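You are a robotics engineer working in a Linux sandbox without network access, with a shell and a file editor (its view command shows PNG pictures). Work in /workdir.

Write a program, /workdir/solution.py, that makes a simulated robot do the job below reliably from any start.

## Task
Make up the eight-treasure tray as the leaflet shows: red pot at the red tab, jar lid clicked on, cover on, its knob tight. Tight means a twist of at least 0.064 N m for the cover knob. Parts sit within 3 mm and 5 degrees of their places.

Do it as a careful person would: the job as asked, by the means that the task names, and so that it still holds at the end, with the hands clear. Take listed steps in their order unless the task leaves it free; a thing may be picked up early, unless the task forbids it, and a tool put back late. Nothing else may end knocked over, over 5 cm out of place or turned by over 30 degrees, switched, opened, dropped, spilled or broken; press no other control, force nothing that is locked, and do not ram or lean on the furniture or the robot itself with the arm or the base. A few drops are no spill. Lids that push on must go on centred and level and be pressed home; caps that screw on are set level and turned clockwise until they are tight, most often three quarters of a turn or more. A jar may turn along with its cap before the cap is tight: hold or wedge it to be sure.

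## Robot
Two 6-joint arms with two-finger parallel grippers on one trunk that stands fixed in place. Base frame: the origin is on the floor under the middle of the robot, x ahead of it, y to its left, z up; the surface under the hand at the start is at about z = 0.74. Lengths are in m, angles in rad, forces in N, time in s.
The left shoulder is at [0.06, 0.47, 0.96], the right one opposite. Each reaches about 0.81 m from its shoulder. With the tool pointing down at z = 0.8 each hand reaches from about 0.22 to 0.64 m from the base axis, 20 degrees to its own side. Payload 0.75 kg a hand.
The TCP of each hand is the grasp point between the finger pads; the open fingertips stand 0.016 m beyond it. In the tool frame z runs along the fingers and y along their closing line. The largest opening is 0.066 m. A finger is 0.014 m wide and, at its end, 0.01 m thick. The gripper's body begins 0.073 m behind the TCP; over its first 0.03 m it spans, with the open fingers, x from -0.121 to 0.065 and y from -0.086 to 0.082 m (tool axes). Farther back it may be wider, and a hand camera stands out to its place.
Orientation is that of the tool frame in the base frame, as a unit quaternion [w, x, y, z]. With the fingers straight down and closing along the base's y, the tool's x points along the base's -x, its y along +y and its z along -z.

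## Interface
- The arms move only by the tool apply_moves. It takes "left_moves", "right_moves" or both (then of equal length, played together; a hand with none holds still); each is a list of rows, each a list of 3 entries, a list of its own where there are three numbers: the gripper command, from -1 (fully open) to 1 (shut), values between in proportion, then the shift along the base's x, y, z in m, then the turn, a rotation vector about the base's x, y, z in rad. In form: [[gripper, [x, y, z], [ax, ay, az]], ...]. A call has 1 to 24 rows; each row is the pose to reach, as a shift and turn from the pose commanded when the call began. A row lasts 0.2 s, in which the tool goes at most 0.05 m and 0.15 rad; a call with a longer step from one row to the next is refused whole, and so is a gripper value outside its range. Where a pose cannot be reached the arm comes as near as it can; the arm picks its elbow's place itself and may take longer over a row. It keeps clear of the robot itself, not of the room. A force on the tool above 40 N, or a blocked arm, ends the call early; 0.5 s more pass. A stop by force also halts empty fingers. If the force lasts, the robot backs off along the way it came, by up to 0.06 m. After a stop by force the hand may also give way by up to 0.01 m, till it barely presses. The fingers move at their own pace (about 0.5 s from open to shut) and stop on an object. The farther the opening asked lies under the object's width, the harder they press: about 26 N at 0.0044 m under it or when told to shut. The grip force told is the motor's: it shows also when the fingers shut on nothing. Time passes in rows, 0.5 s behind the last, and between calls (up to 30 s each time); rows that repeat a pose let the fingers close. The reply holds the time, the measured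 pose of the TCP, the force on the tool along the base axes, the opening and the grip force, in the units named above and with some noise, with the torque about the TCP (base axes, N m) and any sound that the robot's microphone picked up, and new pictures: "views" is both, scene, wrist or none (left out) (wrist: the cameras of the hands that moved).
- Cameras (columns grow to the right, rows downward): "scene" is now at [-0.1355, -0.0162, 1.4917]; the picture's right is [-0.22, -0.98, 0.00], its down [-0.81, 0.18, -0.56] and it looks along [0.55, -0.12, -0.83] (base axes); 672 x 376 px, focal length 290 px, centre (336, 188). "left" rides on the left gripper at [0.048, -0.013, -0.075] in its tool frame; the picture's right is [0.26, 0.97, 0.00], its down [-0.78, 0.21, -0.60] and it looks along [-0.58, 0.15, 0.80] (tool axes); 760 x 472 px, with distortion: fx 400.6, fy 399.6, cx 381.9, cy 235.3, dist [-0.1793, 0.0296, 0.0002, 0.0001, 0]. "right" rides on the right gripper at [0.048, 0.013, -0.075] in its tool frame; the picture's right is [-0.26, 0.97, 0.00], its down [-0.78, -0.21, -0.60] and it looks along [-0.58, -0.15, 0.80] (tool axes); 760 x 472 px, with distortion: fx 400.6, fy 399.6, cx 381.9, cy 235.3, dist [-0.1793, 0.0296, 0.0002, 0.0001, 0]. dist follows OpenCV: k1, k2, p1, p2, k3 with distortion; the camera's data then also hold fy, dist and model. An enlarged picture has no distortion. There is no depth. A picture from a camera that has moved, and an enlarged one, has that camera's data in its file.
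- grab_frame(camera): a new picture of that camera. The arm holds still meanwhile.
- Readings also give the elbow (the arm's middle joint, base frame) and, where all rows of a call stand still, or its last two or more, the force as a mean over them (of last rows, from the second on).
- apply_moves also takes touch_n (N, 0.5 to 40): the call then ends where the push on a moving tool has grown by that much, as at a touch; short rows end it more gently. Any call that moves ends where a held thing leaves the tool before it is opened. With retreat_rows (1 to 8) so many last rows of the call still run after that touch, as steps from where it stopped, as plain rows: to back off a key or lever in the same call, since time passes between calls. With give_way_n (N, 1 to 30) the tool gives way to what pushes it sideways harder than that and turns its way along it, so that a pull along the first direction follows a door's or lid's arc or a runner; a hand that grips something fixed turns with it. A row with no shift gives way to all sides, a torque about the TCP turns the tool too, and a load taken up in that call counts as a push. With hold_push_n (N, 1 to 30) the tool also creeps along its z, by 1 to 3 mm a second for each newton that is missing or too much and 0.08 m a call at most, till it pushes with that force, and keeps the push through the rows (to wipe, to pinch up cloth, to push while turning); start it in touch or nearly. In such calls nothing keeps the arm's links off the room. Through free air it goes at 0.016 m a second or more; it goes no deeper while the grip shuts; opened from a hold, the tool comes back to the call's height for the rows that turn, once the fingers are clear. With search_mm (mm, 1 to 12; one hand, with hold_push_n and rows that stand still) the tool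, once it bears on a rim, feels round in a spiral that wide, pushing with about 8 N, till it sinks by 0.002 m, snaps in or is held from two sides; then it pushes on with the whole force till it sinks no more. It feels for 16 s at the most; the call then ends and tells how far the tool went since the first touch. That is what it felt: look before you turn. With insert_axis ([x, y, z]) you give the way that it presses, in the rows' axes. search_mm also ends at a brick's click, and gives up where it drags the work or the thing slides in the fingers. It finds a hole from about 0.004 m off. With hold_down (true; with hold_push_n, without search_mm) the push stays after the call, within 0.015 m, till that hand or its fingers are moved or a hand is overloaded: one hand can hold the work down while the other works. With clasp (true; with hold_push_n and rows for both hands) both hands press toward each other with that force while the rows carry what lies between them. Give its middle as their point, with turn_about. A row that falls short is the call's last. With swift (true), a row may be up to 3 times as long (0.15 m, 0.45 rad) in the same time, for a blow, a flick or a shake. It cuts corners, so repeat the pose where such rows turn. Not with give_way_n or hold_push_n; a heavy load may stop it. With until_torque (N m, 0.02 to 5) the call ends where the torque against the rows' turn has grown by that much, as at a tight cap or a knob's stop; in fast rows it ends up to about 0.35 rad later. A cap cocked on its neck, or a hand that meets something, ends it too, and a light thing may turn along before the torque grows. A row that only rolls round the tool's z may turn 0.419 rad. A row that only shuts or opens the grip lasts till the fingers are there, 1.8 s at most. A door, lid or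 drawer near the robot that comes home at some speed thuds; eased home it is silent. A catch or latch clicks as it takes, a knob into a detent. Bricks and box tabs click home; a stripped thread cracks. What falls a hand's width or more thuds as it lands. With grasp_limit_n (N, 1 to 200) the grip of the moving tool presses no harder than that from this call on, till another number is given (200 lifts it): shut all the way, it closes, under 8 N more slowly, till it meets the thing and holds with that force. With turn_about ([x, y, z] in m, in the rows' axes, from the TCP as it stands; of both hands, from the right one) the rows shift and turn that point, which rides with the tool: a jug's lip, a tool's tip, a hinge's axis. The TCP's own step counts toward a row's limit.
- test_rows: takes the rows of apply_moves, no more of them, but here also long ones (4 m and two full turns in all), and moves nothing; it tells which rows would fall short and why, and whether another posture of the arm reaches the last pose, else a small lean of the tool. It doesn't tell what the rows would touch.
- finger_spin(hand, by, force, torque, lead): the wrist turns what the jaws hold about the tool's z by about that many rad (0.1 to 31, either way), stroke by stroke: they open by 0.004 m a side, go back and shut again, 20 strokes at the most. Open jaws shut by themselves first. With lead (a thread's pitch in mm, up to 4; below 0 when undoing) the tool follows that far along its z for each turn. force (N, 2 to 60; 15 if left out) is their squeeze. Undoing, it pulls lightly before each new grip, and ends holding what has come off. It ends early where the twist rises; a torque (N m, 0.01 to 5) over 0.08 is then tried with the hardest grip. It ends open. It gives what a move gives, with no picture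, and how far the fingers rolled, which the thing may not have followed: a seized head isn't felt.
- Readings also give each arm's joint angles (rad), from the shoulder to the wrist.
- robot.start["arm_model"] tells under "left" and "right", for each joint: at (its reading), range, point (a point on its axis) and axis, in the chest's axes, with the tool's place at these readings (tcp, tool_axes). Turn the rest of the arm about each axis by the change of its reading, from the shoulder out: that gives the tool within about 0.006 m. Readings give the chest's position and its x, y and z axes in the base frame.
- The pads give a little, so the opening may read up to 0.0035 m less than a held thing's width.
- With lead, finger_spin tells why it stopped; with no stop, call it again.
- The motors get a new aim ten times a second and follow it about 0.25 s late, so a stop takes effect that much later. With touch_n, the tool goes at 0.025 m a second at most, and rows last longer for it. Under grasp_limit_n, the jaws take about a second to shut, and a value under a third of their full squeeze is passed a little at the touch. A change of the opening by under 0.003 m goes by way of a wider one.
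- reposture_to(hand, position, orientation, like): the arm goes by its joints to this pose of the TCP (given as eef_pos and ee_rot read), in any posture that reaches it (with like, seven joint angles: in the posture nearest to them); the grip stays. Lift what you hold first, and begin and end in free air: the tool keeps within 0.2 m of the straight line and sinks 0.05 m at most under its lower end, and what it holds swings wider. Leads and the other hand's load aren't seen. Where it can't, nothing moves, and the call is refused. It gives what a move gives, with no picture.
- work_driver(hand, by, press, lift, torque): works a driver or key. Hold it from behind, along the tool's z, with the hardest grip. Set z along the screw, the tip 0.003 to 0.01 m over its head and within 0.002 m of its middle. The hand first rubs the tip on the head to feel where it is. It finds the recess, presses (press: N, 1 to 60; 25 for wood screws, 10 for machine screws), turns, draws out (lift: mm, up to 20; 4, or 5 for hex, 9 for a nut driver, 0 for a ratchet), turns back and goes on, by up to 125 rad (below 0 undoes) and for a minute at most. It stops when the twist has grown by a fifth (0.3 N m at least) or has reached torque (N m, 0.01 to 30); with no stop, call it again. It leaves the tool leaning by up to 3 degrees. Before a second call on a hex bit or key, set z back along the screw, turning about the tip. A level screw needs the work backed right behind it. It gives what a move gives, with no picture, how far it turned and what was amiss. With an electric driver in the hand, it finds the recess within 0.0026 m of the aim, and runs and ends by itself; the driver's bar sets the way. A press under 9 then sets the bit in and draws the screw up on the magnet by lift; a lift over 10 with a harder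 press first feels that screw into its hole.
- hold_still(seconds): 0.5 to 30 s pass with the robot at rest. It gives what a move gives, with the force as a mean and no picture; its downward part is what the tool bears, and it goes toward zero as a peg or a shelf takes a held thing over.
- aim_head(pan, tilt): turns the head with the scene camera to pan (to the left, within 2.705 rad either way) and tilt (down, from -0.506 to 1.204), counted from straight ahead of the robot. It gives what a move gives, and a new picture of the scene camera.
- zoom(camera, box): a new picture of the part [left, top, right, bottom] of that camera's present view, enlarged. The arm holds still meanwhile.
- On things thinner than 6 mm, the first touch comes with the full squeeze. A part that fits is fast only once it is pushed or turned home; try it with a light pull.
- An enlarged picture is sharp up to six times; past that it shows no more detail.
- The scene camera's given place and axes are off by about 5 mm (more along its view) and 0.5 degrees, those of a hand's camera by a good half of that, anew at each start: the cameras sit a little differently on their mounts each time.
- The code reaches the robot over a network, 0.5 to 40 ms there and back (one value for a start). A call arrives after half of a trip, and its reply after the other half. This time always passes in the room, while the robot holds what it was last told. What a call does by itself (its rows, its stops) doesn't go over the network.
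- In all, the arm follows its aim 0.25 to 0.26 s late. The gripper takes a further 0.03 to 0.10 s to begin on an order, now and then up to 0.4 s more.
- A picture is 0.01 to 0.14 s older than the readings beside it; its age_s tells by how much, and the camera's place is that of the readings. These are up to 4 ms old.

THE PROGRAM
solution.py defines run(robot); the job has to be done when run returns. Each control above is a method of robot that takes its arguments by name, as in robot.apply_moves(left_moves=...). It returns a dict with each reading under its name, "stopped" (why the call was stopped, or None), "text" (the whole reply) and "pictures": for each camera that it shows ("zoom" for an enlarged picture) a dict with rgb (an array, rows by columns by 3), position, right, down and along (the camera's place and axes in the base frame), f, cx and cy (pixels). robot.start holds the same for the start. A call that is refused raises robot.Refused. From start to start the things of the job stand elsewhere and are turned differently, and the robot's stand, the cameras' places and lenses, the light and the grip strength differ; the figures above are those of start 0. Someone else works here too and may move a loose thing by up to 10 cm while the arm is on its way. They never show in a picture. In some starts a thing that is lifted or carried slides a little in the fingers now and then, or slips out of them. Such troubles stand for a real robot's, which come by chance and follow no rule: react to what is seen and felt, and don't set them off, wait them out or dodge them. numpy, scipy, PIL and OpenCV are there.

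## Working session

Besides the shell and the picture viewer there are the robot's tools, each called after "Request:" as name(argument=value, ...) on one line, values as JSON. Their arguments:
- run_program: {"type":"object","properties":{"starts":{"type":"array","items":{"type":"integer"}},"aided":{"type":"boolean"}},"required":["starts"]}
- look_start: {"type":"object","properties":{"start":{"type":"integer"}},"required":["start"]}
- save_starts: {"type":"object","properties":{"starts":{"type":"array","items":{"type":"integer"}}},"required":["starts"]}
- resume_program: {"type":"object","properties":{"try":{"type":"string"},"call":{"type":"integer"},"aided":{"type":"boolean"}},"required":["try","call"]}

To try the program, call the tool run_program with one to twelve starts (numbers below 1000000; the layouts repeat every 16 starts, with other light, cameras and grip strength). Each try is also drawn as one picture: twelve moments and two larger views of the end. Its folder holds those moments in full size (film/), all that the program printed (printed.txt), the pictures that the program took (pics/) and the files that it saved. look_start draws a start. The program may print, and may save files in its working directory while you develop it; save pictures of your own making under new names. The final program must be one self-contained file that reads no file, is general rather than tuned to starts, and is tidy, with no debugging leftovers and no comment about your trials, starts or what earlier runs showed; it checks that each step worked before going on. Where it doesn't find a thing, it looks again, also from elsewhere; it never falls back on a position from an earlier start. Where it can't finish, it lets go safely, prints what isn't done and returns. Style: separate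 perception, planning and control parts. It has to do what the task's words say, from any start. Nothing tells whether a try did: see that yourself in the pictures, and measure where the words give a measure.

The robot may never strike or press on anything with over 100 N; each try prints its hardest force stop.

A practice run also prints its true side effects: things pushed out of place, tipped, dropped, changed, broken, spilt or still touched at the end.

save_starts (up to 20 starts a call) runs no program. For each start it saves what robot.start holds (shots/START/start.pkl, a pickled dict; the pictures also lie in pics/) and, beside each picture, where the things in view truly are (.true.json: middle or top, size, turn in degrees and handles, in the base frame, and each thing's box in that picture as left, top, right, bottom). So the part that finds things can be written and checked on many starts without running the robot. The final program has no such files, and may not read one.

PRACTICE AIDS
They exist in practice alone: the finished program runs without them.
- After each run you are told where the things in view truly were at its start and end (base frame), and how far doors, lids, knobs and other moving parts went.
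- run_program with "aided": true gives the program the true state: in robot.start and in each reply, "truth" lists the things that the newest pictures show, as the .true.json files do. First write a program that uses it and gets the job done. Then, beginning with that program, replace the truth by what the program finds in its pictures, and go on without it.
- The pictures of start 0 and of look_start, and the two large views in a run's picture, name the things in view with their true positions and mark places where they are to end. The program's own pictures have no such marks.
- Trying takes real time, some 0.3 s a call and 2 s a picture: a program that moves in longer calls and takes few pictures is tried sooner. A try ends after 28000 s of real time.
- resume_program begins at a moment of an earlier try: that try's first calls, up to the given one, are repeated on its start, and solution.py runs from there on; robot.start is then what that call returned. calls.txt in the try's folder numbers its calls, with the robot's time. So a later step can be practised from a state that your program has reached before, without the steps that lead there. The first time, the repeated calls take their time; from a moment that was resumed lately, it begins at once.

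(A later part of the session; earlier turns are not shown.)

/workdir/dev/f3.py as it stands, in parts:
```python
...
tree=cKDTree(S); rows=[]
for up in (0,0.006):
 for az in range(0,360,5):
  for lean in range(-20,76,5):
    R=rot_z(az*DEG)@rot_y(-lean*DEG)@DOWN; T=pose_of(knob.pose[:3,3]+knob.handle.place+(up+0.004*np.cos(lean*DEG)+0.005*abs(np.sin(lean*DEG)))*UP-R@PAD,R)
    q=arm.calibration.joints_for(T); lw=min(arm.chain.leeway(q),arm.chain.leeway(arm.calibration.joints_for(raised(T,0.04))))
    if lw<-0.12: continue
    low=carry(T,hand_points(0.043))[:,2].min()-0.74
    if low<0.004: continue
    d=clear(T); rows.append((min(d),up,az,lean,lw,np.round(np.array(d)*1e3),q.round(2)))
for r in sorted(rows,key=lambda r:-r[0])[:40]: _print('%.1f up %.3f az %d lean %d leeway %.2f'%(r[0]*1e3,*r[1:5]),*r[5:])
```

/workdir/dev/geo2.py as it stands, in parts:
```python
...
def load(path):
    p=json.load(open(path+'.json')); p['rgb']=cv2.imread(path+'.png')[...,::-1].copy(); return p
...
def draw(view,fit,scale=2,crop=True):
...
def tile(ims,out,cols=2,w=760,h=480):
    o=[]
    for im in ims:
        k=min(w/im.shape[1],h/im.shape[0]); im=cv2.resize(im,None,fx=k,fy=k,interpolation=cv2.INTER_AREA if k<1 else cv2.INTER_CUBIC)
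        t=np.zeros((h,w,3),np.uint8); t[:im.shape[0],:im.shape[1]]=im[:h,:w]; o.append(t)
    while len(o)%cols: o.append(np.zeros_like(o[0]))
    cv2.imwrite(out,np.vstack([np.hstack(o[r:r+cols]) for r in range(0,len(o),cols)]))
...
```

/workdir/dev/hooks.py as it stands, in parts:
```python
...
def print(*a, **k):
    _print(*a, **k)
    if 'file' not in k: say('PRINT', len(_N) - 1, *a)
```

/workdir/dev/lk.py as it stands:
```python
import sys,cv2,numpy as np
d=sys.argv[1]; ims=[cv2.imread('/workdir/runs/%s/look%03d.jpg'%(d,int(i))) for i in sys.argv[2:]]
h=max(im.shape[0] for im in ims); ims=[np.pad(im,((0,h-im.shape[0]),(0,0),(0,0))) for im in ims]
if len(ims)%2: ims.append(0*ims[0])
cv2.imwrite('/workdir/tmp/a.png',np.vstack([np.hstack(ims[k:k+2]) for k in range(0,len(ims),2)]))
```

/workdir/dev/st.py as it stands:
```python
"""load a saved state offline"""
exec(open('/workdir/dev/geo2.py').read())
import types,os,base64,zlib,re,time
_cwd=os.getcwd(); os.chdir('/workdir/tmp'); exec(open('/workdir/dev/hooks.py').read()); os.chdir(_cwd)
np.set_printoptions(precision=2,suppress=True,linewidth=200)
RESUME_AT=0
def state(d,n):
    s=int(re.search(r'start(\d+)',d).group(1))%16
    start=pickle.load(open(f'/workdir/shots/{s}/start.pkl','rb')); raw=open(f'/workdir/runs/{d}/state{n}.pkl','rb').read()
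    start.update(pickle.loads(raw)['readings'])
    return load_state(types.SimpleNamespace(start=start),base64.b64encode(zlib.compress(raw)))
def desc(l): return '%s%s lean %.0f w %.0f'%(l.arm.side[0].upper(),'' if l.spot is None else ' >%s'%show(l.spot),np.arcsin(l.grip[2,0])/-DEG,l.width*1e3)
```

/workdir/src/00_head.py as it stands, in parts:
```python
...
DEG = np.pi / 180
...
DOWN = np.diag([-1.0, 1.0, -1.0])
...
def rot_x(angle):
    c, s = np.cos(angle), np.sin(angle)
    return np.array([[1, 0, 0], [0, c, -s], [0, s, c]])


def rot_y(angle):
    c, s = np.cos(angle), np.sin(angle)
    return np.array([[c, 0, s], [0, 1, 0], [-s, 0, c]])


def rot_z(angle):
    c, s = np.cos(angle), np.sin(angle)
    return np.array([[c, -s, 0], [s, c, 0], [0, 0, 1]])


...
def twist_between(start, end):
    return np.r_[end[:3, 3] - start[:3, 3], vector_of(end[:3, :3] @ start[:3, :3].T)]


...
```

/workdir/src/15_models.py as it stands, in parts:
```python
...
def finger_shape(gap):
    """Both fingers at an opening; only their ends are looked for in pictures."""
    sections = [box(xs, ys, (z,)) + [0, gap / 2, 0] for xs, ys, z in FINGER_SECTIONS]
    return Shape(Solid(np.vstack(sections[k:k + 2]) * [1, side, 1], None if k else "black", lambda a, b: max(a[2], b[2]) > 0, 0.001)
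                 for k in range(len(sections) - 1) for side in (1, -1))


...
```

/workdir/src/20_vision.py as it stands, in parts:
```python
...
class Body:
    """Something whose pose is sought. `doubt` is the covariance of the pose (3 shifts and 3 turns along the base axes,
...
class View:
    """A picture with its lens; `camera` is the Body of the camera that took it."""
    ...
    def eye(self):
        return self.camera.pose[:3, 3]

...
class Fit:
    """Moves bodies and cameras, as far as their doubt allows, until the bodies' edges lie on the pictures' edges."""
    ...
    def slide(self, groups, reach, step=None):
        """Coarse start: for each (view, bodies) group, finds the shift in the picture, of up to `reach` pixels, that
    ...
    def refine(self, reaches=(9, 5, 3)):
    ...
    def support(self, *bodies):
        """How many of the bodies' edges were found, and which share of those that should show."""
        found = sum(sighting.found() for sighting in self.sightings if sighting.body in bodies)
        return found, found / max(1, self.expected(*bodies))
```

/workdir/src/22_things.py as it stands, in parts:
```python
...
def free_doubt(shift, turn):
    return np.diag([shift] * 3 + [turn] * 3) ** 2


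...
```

```bash
cd /workdir && export OMP_NUM_THREADS=1 OPENBLAS_NUM_THREADS=1; python3 - <<'EOF'
s=open('dev/f3.py').read()
s=s.replace("for up in (0,0.006):","up=0.003\nfor tilt in (-25,-20,-15,-10,10,15,20,25):").replace("R=rot_z(az*DEG)@rot_y(-lean*DEG)@DOWN","R=rot_z(az*DEG)@rot_x(tilt*DEG)@rot_y(-lean*DEG)@DOWN").replace("min(d),up,az","min(d),tilt,az").replace("up %.3f","tilt %d").replace("lw<-0.12","lw<0").replace("range(0,360,5)","range(0,360,15)").replace("[:40]","[:30]")
open('dev/f4.py','w').write(s)
EOF
python3 dev/f4.py
```

```text
[-0.01  0.   -0.  ]
2.6 tilt 25 az 285 lean 55 leeway 0.06 [16. 51.  5. 43.  3.] [ 0.4   1.13  1.01 -1.17  1.18  2.58]
2.1 tilt 10 az 300 lean 55 leeway 0.14 [ 3. 37.  2. 30.  2.] [ 0.39  1.05  1.13 -1.19  1.05  2.26]
1.8 tilt 20 az 270 lean 40 leeway 0.02 [12. 56.  2. 32.  2.] [ 0.35  1.17  0.77 -0.82  1.28  2.37]
1.4 tilt 15 az 285 lean 50 leeway 0.05 [10. 49.  4. 35.  1.] [ 0.38  1.14  0.9  -1.    1.21  2.28]
1.4 tilt 20 az 285 lean 55 leeway 0.03 [16. 52.  6. 43.  1.] [ 0.4   1.16  0.93 -1.11  1.23  2.44]
1.4 tilt 15 az 270 lean 35 leeway 0.02 [ 5. 52.  4. 26.  1.] [ 0.32  1.17  0.71 -0.7   1.3   2.22]
1.1 tilt 10 az 300 lean 60 leeway 0.09 [ 9. 39.  5. 38.  1.] [ 0.41  1.1   1.1  -1.26  1.11  2.31]
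0.8 tilt 15 az 285 lean 45 leeway 0.10 [ 3. 45.  1. 26.  2.] [ 0.36  1.09  0.96 -0.93  1.14  2.25]
0.8 tilt 10 az 285 lean 45 leeway 0.05 [ 3. 46. 10. 28.  1.] [ 0.36  1.14  0.83 -0.88  1.23  2.11]
0.8 tilt 25 az 270 lean 45 leeway 0.00 [19. 60.  4. 41.  1.] [ 0.38  1.19  0.78 -0.94  1.3   2.5 ]
0.7 tilt 20 az 285 lean 50 leeway 0.09 [10. 48.  1. 35.  1.] [ 0.38  1.1   1.   -1.06  1.14  2.42]
0.0 tilt -25 az 0 lean 10 leeway 0.04 [20.  0. 75. 22. 32.] [ 0.26  1.15  0.69 -0.5   1.27  0.41]
0.0 tilt -25 az 0 lean 15 leeway 0.14 [11.  0. 66. 15. 28.] [ 0.27  1.05  0.89 -0.56  1.1   0.48]
0.0 tilt -25 az 0 lean 20 leeway 0.20 [ 2.  0. 56. 10. 24.] [ 0.27  0.99  1.05 -0.64  0.95  0.57]
0.0 tilt -25 az 0 lean 25 leeway 0.26 [ 0.  0. 47.  8. 20.] [ 0.28  0.93  1.17 -0.74  0.82  0.67]
0.0 tilt -25 az 0 lean 30 leeway 0.29 [ 0.  1. 37.  7. 17.] [ 0.28  0.9   1.28 -0.87  0.7   0.8 ]
0.0 tilt -25 az 0 lean 35 leeway 0.25 [ 0.  6. 28.  7. 14.] [ 0.28  0.87  1.38 -1.05  0.6   0.98]
0.0 tilt -25 az 0 lean 40 leeway 0.18 [ 0. 11. 18.  8. 11.] [ 0.28  0.85  1.46 -1.29  0.53  1.21]
0.0 tilt -25 az 0 lean 45 leeway 0.15 [ 0. 14.  9.  9.  9.] [ 0.27  0.84  1.54 -1.57  0.5   1.49]
0.0 tilt -25 az 0 lean 50 leeway 0.14 [ 0. 18.  0. 11.  7.] [ 0.27  0.84  1.6  -1.87  0.5   1.78]
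0.0 tilt -25 az 0 lean 55 leeway 0.16 [ 0. 21.  0. 17.  5.] [ 0.26  0.85  1.65 -2.14  0.55  2.03]
0.0 tilt -25 az 15 lean 5 leeway 0.08 [22.  0. 76. 23. 25.] [ 0.25  1.11  0.76 -0.48  1.21  0.17]
0.0 tilt -25 az 15 lean 10 leeway 0.17 [12.  0. 66. 13. 20.] [ 0.25  1.02  0.95 -0.52  1.03  0.23]
0.0 tilt -25 az 15 lean 15 leeway 0.24 [ 3.  0. 57.  6. 15.] [ 0.25  0.95  1.1  -0.57  0.88  0.29]
0.0 tilt -25 az 15 lean 20 leeway 0.29 [ 0.  0. 48.  2. 11.] [ 0.24  0.9   1.22 -0.64  0.73  0.36]
0.0 tilt -25 az 15 lean 25 leeway 0.24 [ 0.  0. 38.  0.  8.] [ 0.24  0.86  1.33 -0.74  0.59  0.46]
0.0 tilt -25 az 15 lean 30 leeway 0.11 [ 0.  0. 28.  0.  6.] [ 0.23  0.83  1.43 -0.9   0.46  0.62]
0.0 tilt -25 az 15 lean 35 leeway 0.01 [ 0.  3. 19.  0.  2.] [ 0.22  0.81  1.51 -1.16  0.36  0.87]
0.0 tilt -25 az 15 lean 55 leeway 0.03 [ 0. 14.  0. 16.  1.] [ 0.16  0.81  1.73 -2.79  0.45  2.44]
0.0 tilt -25 az 30 lean 0 leeway 0.11 [19.  0. 73. 22. 16.] [ 0.25  1.08  0.81 -0.48  1.16 -0.06]
```

```bash
cd /workdir && cat dev/rp.py; sed -n 10,48p runs/023_start51/dev.txt | cut -c1-220; grep -c AMISS runs/023_*/dev.txt
```

```text
"""replay saved looks: rp.py run_dir [numbers]"""
exec(open('/workdir/dev/geo2.py').read())
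import types,time,re
_NAMES = {'tray': 'lacquer tray', 'cover': 'tray cover'}
def mm(v): return np.round(np.asarray(v)*1e3,1)
class FakeArm:
    tool=property(lambda s:s.calibration.true_pose(s.joints))
def replay(path,head=True):
    st=pickle.load(open(path,'rb')); p=dict(st['picture']); p['rgb']=cv2.imdecode(p['rgb'],1)
    s=int(re.search(r'start(\d+)',path).group(1))%16
    start=pickle.load(open(f'shots/{s}/start.pkl','rb'))
    kit=Kit()
    for t,P,pl in zip(kit.things,st['poses'],st['placed']): t.pose=P; t.placed=pl
    a=FakeArm(); a.side=st['side']; a.joints=st['joints']; a.gap=st['gap']; a.mount=st['mount']; a.hold=st['hold']
    a.chain=Chain(a.side,start)
    if 'shoulder' in st: a.chain.shoulder=st['shoulder']
    a.calibration=Calibration(a.chain); a.calibration.state,a.calibration.covariance,a.calibration.last_joints=[x.copy() for x in st['cal']]
    by={t.name:t for t in kit.things}; a.load=by.get(st['load'])
    pics={a.side:p}; eyes=Eyes(types.SimpleNamespace(call=lambda *x,**k:{'pictures':pics}),kit)
    if 'zoom' in st:
        pics['zoom']=dict(st['zoom'],rgb=cv2.imdecode(st['zoom']['rgb'],1)); eyes.head=Body(st['head'][0],doubt=st['head'][1]); eyes.head_picture=dict(st['head'][2],rgb=np.full(st['head'][2]['rgb'],128,np.uint8))
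    before=a.tool; t0=time.time()
    amiss=eyes.look(a,*[by[n] for n in st['doubtful']],with_head='zoom' in st and head)
    truth={t['name']:t for t in st['truth'] or []}
    tr={t:truth.get(_NAMES.get(t.name,t.name.replace(' pot',' snack pot'))) for t in kit.things}
    return types.SimpleNamespace(st=st,kit=kit,arm=a,eyes=eyes,amiss=amiss,corr=twist_between(before,a.tool),dt=time.time()-t0,truth=tr,doubtful=[by[n] for n in st['doubtful']])
def centre(t):
    if t.name=='tray': return t.pose[:3,3]+0.008*t.pose[:3,0]+0.0155*UP
    return carry(t.pose,[0,0,{'seed jar':.0235,'jar lid':.006,'cover':.027,'cover knob':.013}.get(t.name,.0255)])
def line(r):
    f=r.eyes.fit; out='corr %s %s '%(mm(r.corr[:3]),np.round(r.corr[3:]/DEG,1))
    out+=' '.join('%s:%d/%d'%(t.name.replace('seed ','').replace('jar ','').replace('cover ','')[:3],f.support(t)[0],f.expected(t)) for t in r.kit.found() if f.expected(t)>10)
    L=r.arm.load
    if L and r.kit.tray in r.doubtful and r.truth[L] and r.truth[r.kit.tray]:
        out+=' RELERR %s'%mm((centre(L)-centre(r.kit.tray))-(np.array(r.truth[L]['centre'])-r.truth[r.kit.tray]['centre']))
    return out+(' AMISS %s'%[t.name for t in r.amiss] if r.amiss else '')+' %.1fs'%r.dt
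if __name__=='__main__':
    d=sys.argv[1]; ims=[]
    for path in ([f'runs/{d}/look{int(n):03d}.pkl' for n in sys.argv[2:]] or sorted(glob.glob(f'runs/{d}/look*.pkl'))):
        r=replay(path); print(path[-7:-4],r.st['load'] or '-',line(r))
        if sys.argv[2:]: ims.append(draw(r.eyes.hand_view,r.eyes.fit,1,False))
    if ims: tile(ims,'tmp/a.png',2,760,472)
    settle 2.1 -> [ 1.   0.6  0.1  5.3 -4.  -1.1] in 2
  look005 t=61 right corr [0.3 0.1 0.8] [ 0.1  0.  -0. ] sd [0.8 0.8 0.5] tra:52/66 red:57/57 pin:20/24  0.5s
    take done gap 8.8 F [3.7, 4.7, 0.2] 
      tray est [508.2 -20.5   0.4] [  -0.3   -0.4 -179.8] true ([0.501, -0.029, 0.755], -90.0, 0, [0.74, 0.771])
[37] let_go 
  look006 t=70 right corr [-0.1 -0.  -1. ] [-0.1  0.   0.1] sd [0.6 0.5 0.2] tra:123/142 red:125/125 tea:109/112 pin:117/126 kno:87/88  0.5s
    let_go done gap 24.6 F [-0.3, -0.3, -1.4] rel [ 1.1 -0.4  0. ] [ 0.  -0.  -0.1]
      tray est [492.5 -34.6   0. ] [  -0.    -0.  -179.9] true ([0.486, -0.043, 0.755], -90.0, 0, [0.74, 0.771])
[41] take 
[41] reach seed jar right lean 10 
  look007 t=77 right corr [-6.  -7.1  0.1] [-0.1 -0.1  0. ] sd [0.7 0.5 0.3] tra:258/315 red:190/190 tea:220/223 ora:13/14 pur:89/101 blu:149/161 pin:212/213 gre:38/58 cov:145/154 lid:29/29 kno:42/44 AMISS ['seed jar'] 1
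  glance [] 0.3s
PRINT 45 Could not put the seed jar in its place: the seed jar is not where it should be.
[45] get_clear 
[53] survey 3.2s
[53] take 
[53] reach seed jar right lean 15 
  look008 t=93 right corr [2.5 3.9 1.6] [ 0.7 -0.3  0.5] sd [0.9 1.  0.4] jar:125/154 lid:15/15 kno:48/50  0.5s
  glance [] 0.3s
  look009 t=96 right corr [-0.2 -0.1  0.4] [-0.   0.1 -0. ] sd [1.6 1.3 0.2] jar:111/142  0.2s
    settle 1.9 -> [-0.7  0.8  0.4  3.   0.  -0.4] in 1
    settle 0.5 -> [-0.2 -0.3  1.   0.  -1.9 -1.6] in 0
  look010 t=100 right corr [0. 0. 0.] [ 0. -0.  0.] sd [2.3 1.6 1.3] jar:91/126  0.3s
    take done gap 54.9 F [0.4, -0.8, 3.4] 
      seed jar est [ 345.2 -384.    -0.7] [-0.1 -0.2  1.4] true ([0.346, -0.39, 0.764], -97.0, 0, [0.74, 0.787])
  look011 t=109 right corr [-6.   0.  -2.1] [-0.2  1.1 -0.2] sd [0.4 0.5 0.1] tra:480/526 red:19/19 tea:198/198 pur:15/15 yel:317/321 blu:13/13 cov:196/208 jar:77/157  1.6s
[68] lower_in 
  look012 t=112 right corr [-0.4  0.4  0.2] [-0.1  0.   0. ] sd [0.4 0.4 0.1] tra:443/484 red:23/23 tea:198/198 pur:19/19 yel:281/300 blu:17/17 pin:15/15 cov:210/219 jar:88/148  1.8s
    settle 1.0 -> [-0.2 -0.5  0.3 -0.2  0.9 -4.3] in 1
    lower_in done gap 54.9 F [0.8, 0.5, 0.5] h -0.9
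      seed jar est [492.3 -34.5  26.7] [ -0.3   0.4 105.4] true ([0.494, -0.044, 0.77], 7.0, 0, [0.746, 0.793])
[74] let_go 
  look013 t=122 right corr [-0.  -0.5  0.4] [ 0.2 -0.  -0. ] sd [0.4 0.4 0.1] tra:551/605 red:23/23 tea:205/205 pur:19/19 yel:384/391 blu:17/17 pin:15/15 cov:226/231 jar:156/203  1.2s
    let_go done gap 65.9 F [4.6, 5.1, -1.0] rel [-1.   0.2  0. ] [ 0.   0.  -0.1]
      seed jar est [492.8 -35.5   6. ] [  0.    0.  105.3] true ([0.494, -0.044, 0.769], 7.0, 0, [0.746, 0.793])
[79] take 
[79] reach jar lid right lean 15 
  look014 t=126 right corr [ 0.9 -3.8 -0.8] [-0.6 -0.1 -0.1] sd [0.6 0.5 0.2] tra:253/298 red:31/62 tea:221/224 ora:72/115 pur:85/103 yel:86/86 blu:53/88 pin:4/13 gre:63/101 cov:367/502 lid:48/48 kno:69/80  1.7s
  glance [] 0.3s
runs/023_start48/dev.txt:8
runs/023_start50/dev.txt:0
runs/023_start51/dev.txt:3
runs/023_start53/dev.txt:10
runs/023_start55/dev.txt:16
runs/023_start57/dev.txt:4
```

```bash
cd /workdir && grep AMISS runs/023_start5{1,3,5,7}/dev.txt | sed 's/corr.*sd//' | cut -c1-230 | grep -v "look09[0-9].*knob"; python3 dev/lk.py 023_start51 7 10 11 12
```

```text
runs/023_start51/dev.txt:  look007 t=77 right  [0.7 0.5 0.3] tra:258/315 red:190/190 tea:220/223 ora:13/14 pur:89/101 blu:149/161 pin:212/213 gre:38/58 cov:145/154 lid:29/29 kno:42/44 AMISS ['seed jar'] 1.8s
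runs/023_start51/dev.txt:  look025 t=193 right  [0.4 0.4 0.2] tra:491/536 red:251/263 tea:198/198 pur:19/19 yel:217/217 blu:147/152 pin:14/14 gre:0/24 cov:598/626 AMISS ['orange pot'] 1.8s
runs/023_start51/dev.txt:  look037 t=283 right  [0.5 0.6 0.3] tra:170/196 red:66/76 tea:118/118 ora:136/147 blu:29/50 pin:159/159 AMISS ['cover knob'] 1.1s
runs/023_start53/dev.txt:  look001 t=26 left  [0.6 0.7 0.4] tra:203/259 ora:156/164 pur:12/12 cov:517/532 AMISS ['green pot'] 1.3s
runs/023_start53/dev.txt:  look010 t=87 right  [0.5 0.5 0.1] tra:465/515 red:21/21 tea:127/133 blu:16/16 cov:356/358 jar:114/173 lid:48/48 AMISS ['yellow pot'] 1.6s
runs/023_start53/dev.txt:  look011 t=90 right  [0.4 0.4 0.1] tra:460/521 red:21/21 tea:110/124 blu:16/16 cov:352/354 jar:113/169 lid:48/48 AMISS ['yellow pot'] 1.4s
runs/023_start53/dev.txt:  look017 t=120 right  [0.5 0.5 0.1] tra:470/507 red:21/21 tea:112/125 blu:16/16 cov:237/238 lid:42/47 AMISS ['yellow pot'] 1.5s
runs/023_start53/dev.txt:  look026 t=188 right  [0.6 0.5 0.2] tra:380/410 red:204/216 tea:106/124 blu:120/125 cov:420/459 AMISS ['yellow pot'] 1.7s
runs/023_start53/dev.txt:  look027 t=191 right  [0.5 0.5 0.2] tra:376/422 red:205/213 tea:104/124 blu:121/127 cov:415/455 AMISS ['yellow pot'] 1.7s
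runs/023_start53/dev.txt:  look033 t=226 right  [0.6 0.5 0.2] tra:299/363 red:186/195 tea:224/243 pur:121/121 blu:104/119 cov:221/222 AMISS ['yellow pot'] 1.6s
runs/023_start53/dev.txt:  look043 t=304 right  [0.6 0.7 0.5] tra:301/351 red:171/171 tea:147/170 ora:162/171 blu:16/16 cov:225/227 kno:57/60 AMISS ['yellow pot'] 1.5s
runs/023_start53/dev.txt:  look044 t=307 right  [0.6 0.6 0.5] tra:271/325 red:171/171 tea:140/170 ora:158/168 blu:16/16 cov:225/227 kno:25/26 AMISS ['yellow pot'] 1.6s
runs/023_start53/dev.txt:  look045 t=317 right  [0.7 0.6 0.3] tra:340/393 red:171/171 tea:201/204 ora:159/172 blu:16/16 cov:225/227 AMISS ['yellow pot'] 1.7s
runs/023_start55/dev.txt:  look015 t=124 right  [0.5 0.5 0.2] tra:431/459 red:16/16 tea:42/42 pur:40/40 blu:13/13 cov:341/377 jar:103/157 AMISS ['yellow pot'] 1.6s
runs/023_start55/dev.txt:  look016 t=127 right  [0.4 0.5 0.1] tra:406/435 red:16/16 tea:39/39 pur:40/40 blu:13/13 cov:304/338 jar:92/153 AMISS ['yellow pot'] 1.3s
runs/023_start55/dev.txt:  look021 t=162 right  [0.5 0.5 0.2] tra:425/468 red:16/16 tea:42/42 pur:40/40 blu:13/13 cov:603/642 lid:49/51 AMISS ['yellow pot'] 1.7s
runs/023_start55/dev.txt:  look022 t=165 right  [0.5 0.5 0.2] tra:417/444 red:16/16 tea:39/39 pur:40/40 blu:13/13 cov:588/615 lid:51/53 AMISS ['yellow pot'] 1.8s
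runs/023_start55/dev.txt:  look035 t=253 right  [0.6 0.5 0.1] tra:374/406 red:203/213 tea:215/218 pur:67/67 blu:12/12 cov:328/360 AMISS ['yellow pot'] 1.6s
runs/023_start55/dev.txt:  look039 t=284 left  [1.5 1.5 1. ] ora:101/135 AMISS ['cover'] 0.4s
runs/023_start55/dev.txt:  look089 t=670 right  [2.6 2.3 3.3]  AMISS ['cover knob'] 0.4s
runs/023_start57/dev.txt:  look007 t=78 right  [0.9 0.8 0.3] red:85/92 tea:27/27 pur:13/19 blu:49/56 pin:135/145 AMISS ['seed jar'] 0.9s
runs/023_start57/dev.txt:  look011 t=114 right  [0.6 0.6 0.1] tra:426/470 red:38/38 pur:25/25 cov:426/446 jar:92/146 AMISS ['yellow pot'] 1.6s
runs/023_start57/dev.txt:  look012 t=117 right  [0.5 0.6 0.1] tra:400/448 red:38/38 pur:25/25 cov:397/420 jar:96/149 AMISS ['yellow pot'] 1.3s
runs/023_start57/dev.txt:  look089 t=688 left  [1.3 0.9 0.7] cov:127/158 AMISS ['tray'] 1.1s
```

View /workdir/tmp/a.png

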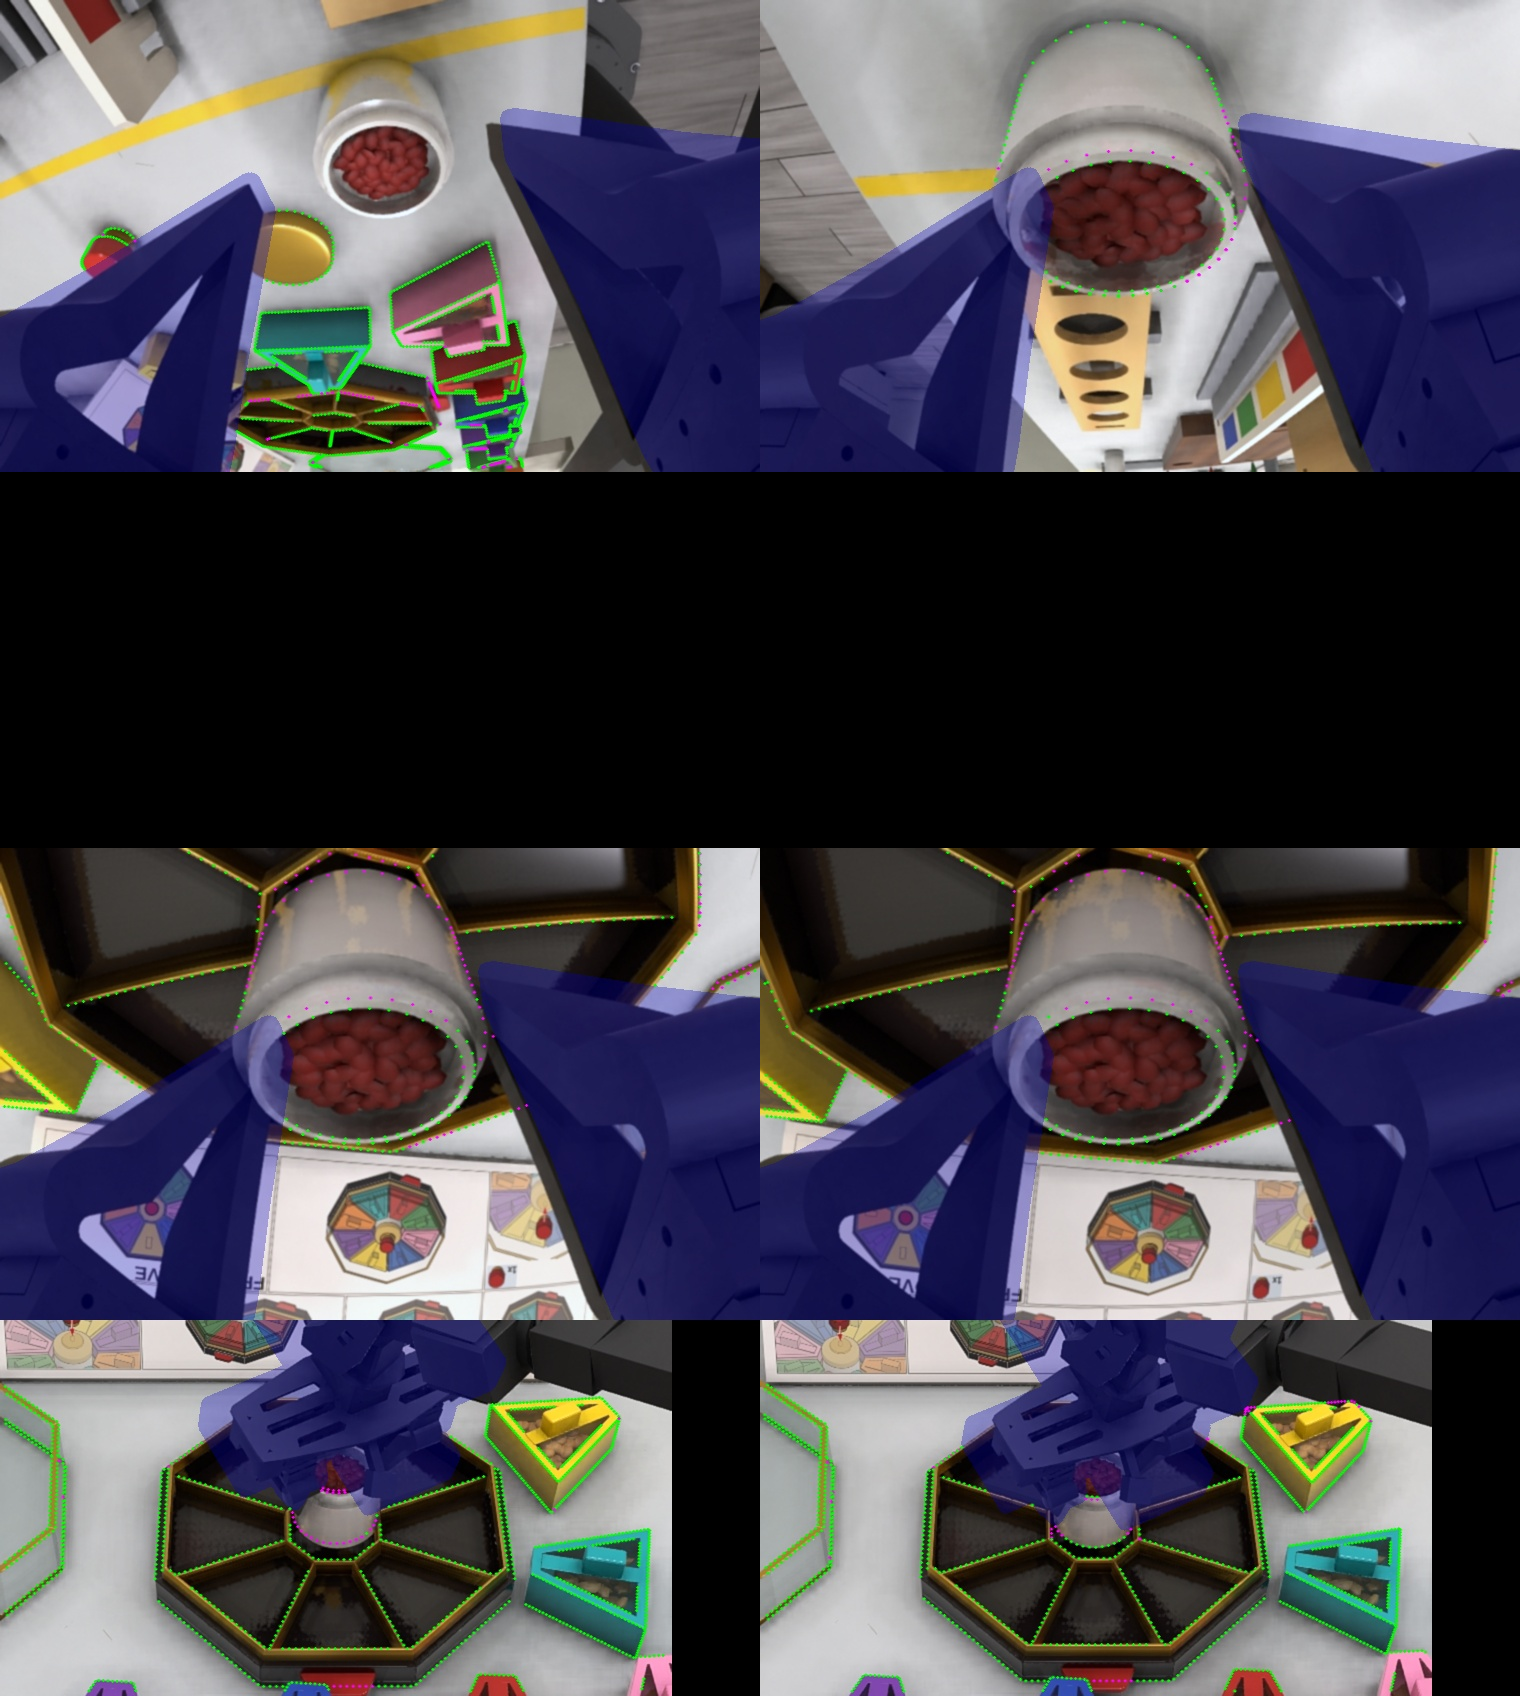

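```bash
cd /workdir && export OMP_NUM_THREADS=1 OPENBLAS_NUM_THREADS=1; head -4 runs/023_start51/dev.txt | cut -c1-200; head -20 runs/023_start51/calls.txt | cut -c1-150; cat dev/geo2.py; cat > dev/mt.py <<'EOF'
"""check the mount found in a run against later pictures"""
exec(open('/workdir/dev/geo2.py').read())
np.set_printoptions(precision=1,suppress=True,linewidth=200)
for d in sys.argv[1:]:
  for n in (1,2):
    st=pickle.load(open(f'runs/{d}/look{n:03d}.pkl','rb')); p=dict(st['picture']); p['rgb']=cv2.imdecode(p['rgb'],1)
    view=View(p,Body(st['mount'],doubt=free_doubt(0.003,0.004))); fingers=Body(np.eye(4),finger_shape(round(st['gap'],4)))
    fit=Fit([view],[fingers]).slide([(view,[fingers])],40).refine((15,9,5,3))
    print(d,st['side'],'used',st['mount'][:3,3]*1e3,'refit moves',twist_between(st['mount'],view.camera.pose)*1e3,fit.support(fingers))
EOF
python3 dev/mt.py $(ls runs | grep -E "^02[0-3]")
```

```text
[18] survey 12.8s
  look001 t=33 left corr [-2.1  5.2 -0.9] [ 0.6 -1.4 -0.9] sd [0.5 0.5 0.3] tra:211/278 ora:169/181 pur:32/33 blu:22/22 gre:112/153 cov:534/596  1.4s
  look002 t=43 right corr [-5.  17.6  4.7] [ 0.8 -2.2  0.7] sd [0.6 0.6 0.4] tra:182/266 red:30/33 tea:218/219 yel:239/243 pin:83/94 jar:122/154 lid:31/31 kno:19/21  1.3s
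[23] take 
1 2.7 s reposture_to
2 4.8 s reposture_to
3 4.9 s grab_frame
4 5.1 s grab_frame
5 6.5 s reposture_to
6 6.5 s grab_frame
7 8.3 s reposture_to
8 8.3 s grab_frame
9 10.5 s reposture_to
10 10.5 s grab_frame
11 13.2 s reposture_to
12 13.2 s grab_frame
13 15.0 s reposture_to
14 16.1 s aim_head
15 16.1 s zoom
16 16.2 s zoom
17 16.3 s zoom
18 16.3 s zoom
19 33.1 s apply_moves
20 33.2 s grab_frame
import json,glob,pickle,sys
for f in sorted(glob.glob('/workdir/src/*.py')): exec(compile(open(f).read(),f,'exec'))
np.set_printoptions(precision=2,suppress=True,linewidth=200)
def load(path):
    p=json.load(open(path+'.json')); p['rgb']=cv2.imread(path+'.png')[...,::-1].copy(); return p
def campose(p):
    R=np.array([p['right'],p['down'],p['along']]).T
    return pose_of(p['position'],Rotation.from_matrix(R).as_matrix())
def draw(view,fit,scale=2,crop=True):
    im=np.clip(view.image*170,0,255).astype(np.uint8)[...,::-1]
    im=cv2.resize(im,None,fx=scale,fy=scale,interpolation=cv2.INTER_CUBIC)
    allp=[]
    for s in fit.sightings:
        if s.view is not view: continue
        px,_=s.in_picture(); allp.append(px)
        ok=np.ones(len(px),bool)
        if s.offsets is not None:
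            m,w=s.misses(2.0); ok=(abs(m)<1.3)&(w>0.15)
        for u,o in zip(px,ok):
            cv2.circle(im,tuple(np.round(((u+0.5)*scale-0.5)*16).astype(int)),20,(0,255,0) if o else (255,0,255),-1,cv2.LINE_AA,4)
    if crop and allp:
        a=np.vstack(allp)*scale; lo=np.maximum(a.min(0)-25,0).astype(int); hi=(a.max(0)+25).astype(int)
        im=im[lo[1]:hi[1],lo[0]:hi[0]]
    return im
def tile(ims,out,cols=2,w=760,h=480):
    o=[]
    for im in ims:
        k=min(w/im.shape[1],h/im.shape[0]); im=cv2.resize(im,None,fx=k,fy=k,interpolation=cv2.INTER_AREA if k<1 else cv2.INTER_CUBIC)
        t=np.zeros((h,w,3),np.uint8); t[:im.shape[0],:im.shape[1]]=im[:h,:w]; o.append(t)
    while len(o)%cols: o.append(np.zeros_like(o[0]))
    cv2.imwrite(out,np.vstack([np.hstack(o[r:r+cols]) for r in range(0,len(o),cols)]))
from scipy.spatial import cKDTree
def shapefit(fit,make,P,names,bodies,sig=0.002,outer=3):
    """joint GN on shape params + poses of a Fit"""
    P=dict(P); P0=dict(P)
    for it in range(outer):
        for b,a in bodies: b.shape=make(P,*a)
        fit.refine((4,3))
        ns=len(names); size=6*len(fit.free)+ns
        prior=np.r_[np.concatenate([1/np.square(b.doubt) for b in fit.free]),np.full(ns,1/sig**2)]
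        N=np.diag(prior); g=-prior*np.r_[fit.twists.ravel(),[P[n]-P0[n] for n in names]]
        alt={}
        for n in names:
            Q=dict(P); Q[n]+=1e-4
            alt[n]={id(b):make(Q,*a) for b,a in bodies}
        for s in fit.sightings:
            m,w=s.misses(1.5); pts,gr=s.gradients(); J=np.zeros((len(m),size))
            for body,sign in ((s.body,1),(s.view.camera,-1)):
                if body in fit.free:
                    k=fit.free.index(body); J[:,6*k:6*k+6]=sign*np.hstack([gr,np.cross(pts-fit.pivots[k]-fit.twists[k,:3],gr)])
            if id(s.body) in alt[names[0]]:
                eye=carry(inverse(s.body.pose),s.view.eye)
                for j,n in enumerate(names):
                    sh=alt[n][id(s.body)]
                    E=np.concatenate([p.outline(eye) for p in sh.solids+sh.borders if p.paint])
                    key=lambda e:np.hstack([e[:,0],0.004*e[:,2]])
                    dd,i=cKDTree(key(E)).query(key(s.edges))
                    d=E[i,0]-s.edges[:,0]; d-=E[i,1]*np.einsum('nj,nj->n',d,E[i,1])[:,None]
                    d[np.linalg.norm(d,axis=1)>4e-4]=0
                    J[:,size-ns+j]=np.einsum('nj,nj->n',d@s.body.pose[:3,:3].T,gr)/1e-4
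            W=J.T*w/1.5**2; N+=W@J; g+=W@m
        C=np.linalg.inv(N); x=C@g
        for j,n in enumerate(names): P[n]+=x[size-ns+j]
        fit.twists+=x[:size-ns].reshape(-1,6)
        for k,b in enumerate(fit.free): b.pose=twisted(fit.origins[k],fit.twists[k],fit.pivots[k])
    print('  '.join('%s=%.2f(%.2f)'%(n,P[n]*1e3,np.sqrt(C[size-ns+j,size-ns+j])*1e3) for j,n in enumerate(names)))
    for b,a in bodies: b.shape=make(P,*a)
    fit.refine((3,))
    return P
def loadlook(path,after=True):
    st=pickle.load(open(path,'rb')); p=dict(st['picture']); p['rgb']=cv2.imdecode(p['rgb'],1)
    kit=Kit()
    for t,P,pl in zip(kit.things,st['after' if after else 'poses'],st['placed']): t.pose=P; t.placed=pl
    v=View(p,Body(st['camera'],doubt=free_doubt(.003,.02)))
    v.blind=v.silhouette(st['camera']@inverse(st['mount']),finger_shape(round(st['gap'],3)).solids,7)
    return st,kit,v
def crop(v,pts,margin=12,gain=200):
    u=v.project(pts); lo=np.maximum(u.min(0)-margin,0).astype(int); hi=(u.max(0)+margin).astype(int)
    return np.clip(v.image[lo[1]:hi[1],lo[0]:hi[0],::-1]*gain,0,255).astype(np.uint8)
020_start101 left used [ 49.2 -13.5 -76.7] refit moves [ 0.   0.  -0.2  1.2 -0.1 -0.4] (128, 0.6808510638297872)
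020_start101 right used [ 45.6  13.5 -70.6] refit moves [-0.1  0.1  0.   0.7 -0.1  1.1] (126, 0.6702127659574468)
020_start102 left used [ 47.6 -12.2 -76.4] refit moves [-0.  -0.1 -0.4  0.7  1.3 -1.3] (121, 0.6436170212765957)
020_start102 right used [ 52.9  12.4 -77.3] refit moves [-0.1  0.   0.  -0.1  0.8 -0.1] (128, 0.6808510638297872)
020_start103 left used [ 46.8  -8.  -71.1] refit moves [-0.  -0.  -0.1  0.2  0.6 -0.2] (151, 0.8031914893617021)
020_start103 right used [ 46.8  13.7 -73.4] refit moves [-0.1 -0.  -0.  -0.1  1.6  0.1] (163, 0.8670212765957447)
020_start104 left used [ 46.  -10.5 -73.5] refit moves [-0.  -0.1 -0.1  0.4  0.5 -0.8] (129, 0.6861702127659575)
020_start104 right used [ 50.4  15.7 -77.1] refit moves [-0.1  0.1 -0.   0.2  0.9  0.4] (126, 0.6702127659574468)
020_start106 left used [ 51.1 -12.6 -78.2] refit moves [ 0.1 -0.4 -1.2  1.9  2.2 -2.2] (117, 0.6223404255319149)
020_start106 right used [ 48.9  11.7 -78.6] refit moves [-0.1  0.1  0.   0.6  0.9  0.2] (167, 0.8882978723404256)
020_start108 left used [ 50.3 -14.4 -77.5] refit moves [-0.  -0.1 -0.3  1.2  0.9 -0.9] (131, 0.6968085106382979)
020_start108 right used [ 44.2  11.3 -68.5] refit moves [-0.1  0.   0.1  0.3  0.9  0.4] (124, 0.6595744680851063)
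020_start109 left used [ 46.1 -13.1 -76.2] refit moves [-0.1 -0.  -0.3  0.6  1.4 -0.4] (134, 0.7127659574468085)
020_start109 right used [ 48.   12.8 -77.8] refit moves [-0.1  0.2 -0.   0.9  0.9  0.9] (145, 0.7712765957446809)
020_start110 left used [ 51.7 -14.6 -75. ] refit moves [-0.1 -0.1 -0.   0.3  0.4 -1. ] (129, 0.6861702127659575)
020_start110 right used [ 47.6  14.7 -76.1] refit moves [-0.1  0.1 -0.1 -0.4  0.9  0.6] (124, 0.6595744680851063)
020_start111 left used [ 47.5 -13.  -71.7] refit moves [-0.1  0.1 -0.   0.7  1.7  0.3] (163, 0.8670212765957447)
020_start111 right used [ 47.5  12.5 -72.7] refit moves [-0.1  0.1  0.   0.3  1.2  0.5] (146, 0.776595744680851)
020_start97 left used [ 48.7 -11.  -72.2] refit moves [-0.  -0.1 -0.3  0.9  1.4 -1.4] (130, 0.6914893617021277)
020_start97 right used [ 46.9  11.6 -72.7] refit moves [-0.1 -0.1 -0.1 -0.8  1.6 -0. ] (139, 0.7393617021276596)
020_start98 left used [ 49.2 -15.  -72.1] refit moves [-0.1 -0.1 -0.4  1.5  1.2 -1.8] (130, 0.6914893617021277)
020_start98 right used [ 48.7  10.7 -71.2] refit moves [-0.  -0.   0.  -0.2  0.2 -0.1] (129, 0.6861702127659575)
020_start99 left used [ 50.2 -11.9 -78.6] refit moves [-0.  -0.  -0.2  0.5  1.  -0.3] (137, 0.7287234042553191)
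020_start99 right used [ 48.1  10.9 -71.2] refit moves [-0.  -0.  -0.1 -0.9  0.3  0.4] (142, 0.7553191489361702)
021_start17 left used [ 50.2 -15.  -77.8] refit moves [-0.1 -0.  -0.2  0.7  1.4 -0.4] (132, 0.7021276595744681)
021_start17 right used [ 44.5  14.2 -69.9] refit moves [-0.1 -0.  -0.  -0.3  0.7  0.1] (135, 0.7180851063829787)
021_start20 left used [ 48.9 -12.2 -70.8] refit moves [ 0.1  0.1  0.   0.3 -0.9  0.3] (170, 0.9042553191489362)
021_start20 right used [ 47.1  10.1 -71.7] refit moves [ 0.   0.1  0.1  0.5 -1.1  0.4] (181, 0.9627659574468085)
021_start27 left used [ 51.7 -14.4 -75.2] refit moves [-0.1 -0.  -0.  -0.3  1.  -0.2] (161, 0.8563829787234043)
021_start27 right used [ 44.8   9.8 -68.4] refit moves [-0.1 -0.  -0.1 -0.9  1.9  0.1] (128, 0.6808510638297872)
021_start31 left used [ 50.6 -12.6 -76.8] refit moves [-0.1  0.  -0.1  0.4  1.2  0.2] (169, 0.898936170212766)
021_start31 right used [ 51.4  12.8 -74. ] refit moves [-0.1  0.1 -0.   0.3  1.4  0.5] (149, 0.7925531914893617)
022_start32 left used [ 49.3 -12.  -70.9] refit moves [-0.  -0.1 -0.2  0.5  0.6 -1.2] (138, 0.7340425531914894)
022_start32 right used [ 48.2  14.8 -72.8] refit moves [-0.2  0.1 -0.2  0.2  2.1  0.7] (133, 0.7074468085106383)
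022_start34 left used [ 51.4 -15.2 -81.6] refit moves [-0.   0.  -0.3  1.   1.  -0.1] (129, 0.6861702127659575)
022_start34 right used [ 48.5  12.8 -77.8] refit moves [-0.1 -0.  -0.  -0.2  0.6  0.3] (147, 0.7819148936170213)
022_start37 left used [ 47.9 -11.6 -70.5] refit moves [-0.1  0.  -0.1  0.7  0.8 -0.3] (136, 0.723404255319149)
022_start37 right used [ 51.7  10.8 -76.9] refit moves [-0.2  0.2 -0.2  0.4  2.4  1.2] (134, 0.7127659574468085)
022_start45 left used [ 43.5 -13.5 -70.2] refit moves [-0.  -0.  -0.1  0.5 -0.1 -0.7] (128, 0.6808510638297872)
022_start45 right used [ 52.5  12.5 -75.5] refit moves [-0.   0.1  0.   0.5  0.5  0.4] (135, 0.7180851063829787)
023_start48 left used [ 49.  -13.4 -76.3] refit moves [-0.1 -0.  -0.3  0.7  2.2 -0.5] (131, 0.6968085106382979)
023_start48 right used [ 51.3  11.5 -77.5] refit moves [-0.1  0.2 -0.2  0.2  1.6  1.1] (133, 0.7074468085106383)
023_start50 left used [ 46.7 -11.9 -71.2] refit moves [-0.1 -0.  -0.1  0.3  1.8 -0.5] (136, 0.723404255319149)
023_start50 right used [ 48.1  11.  -79.1] refit moves [-0.1  0.  -0.1  0.2  1.3 -0.3] (149, 0.7925531914893617)
023_start51 left used [ 51.7 -11.9 -75.1] refit moves [-0.1 -0.1 -0.1 -0.4  2.  -0.2] (135, 0.7180851063829787)
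023_start51 right used [ 47.3  12.3 -73. ] refit moves [ 1.5  1.6 -0.7  2.  -1.  -5.5] (124, 0.6595744680851063)
023_start53 left used [ 40.4 -11.4 -67.9] refit moves [ 0.   0.  -0.1  0.9  0.2  0.1] (136, 0.723404255319149)
023_start53 right used [ 43.7  11.  -73.8] refit moves [-0.   0.   0.1  0.1  0.3  0.3] (126, 0.6702127659574468)
023_start55 left used [ 53.4 -12.8 -74.8] refit moves [-0.  -0.1 -0.2  0.   0.5 -0.4] (153, 0.8138297872340425)
023_start55 right used [ 46.9  14.  -70.5] refit moves [-0.1 -0.1 -0.  -0.5  1.3 -0.6] (158, 0.8404255319148937)
023_start57 left used [ 44.3 -13.5 -68.7] refit moves [ 0.1 -0.   0.   0.  -1.2 -0.5] (153, 0.8138297872340425)
023_start57 right used [ 47.   11.2 -70.4] refit moves [-0.1 -0.  -0.  -0.   1.7 -0.1] (163, 0.8670212765957447)
```

```bash
cd /workdir && export OMP_NUM_THREADS=1 OPENBLAS_NUM_THREADS=1; cat > dev/mt2.py <<'EOF'
exec(open('/workdir/dev/geo2.py').read())
ims=[]
for d,n in (('023_start51',2),('023_start51',1),('023_start53',2),('020_start106',1)):
    st=pickle.load(open(f'runs/{d}/look{n:03d}.pkl','rb')); p=dict(st['picture']); p['rgb']=cv2.imdecode(p['rgb'],1)
    view=View(p,Body(st['mount'],doubt=free_doubt(0.003,0.004))); fingers=Body(np.eye(4),finger_shape(round(st['gap'],4)))
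    fit=Fit([view],[fingers]).slide([(view,[fingers])],40).refine((15,9,5,3)); ims.append(draw(view,fit))
tile(ims,'tmp/a.png',2,760,400)
EOF
python3 dev/mt2.py
```

```text
(no output)
```

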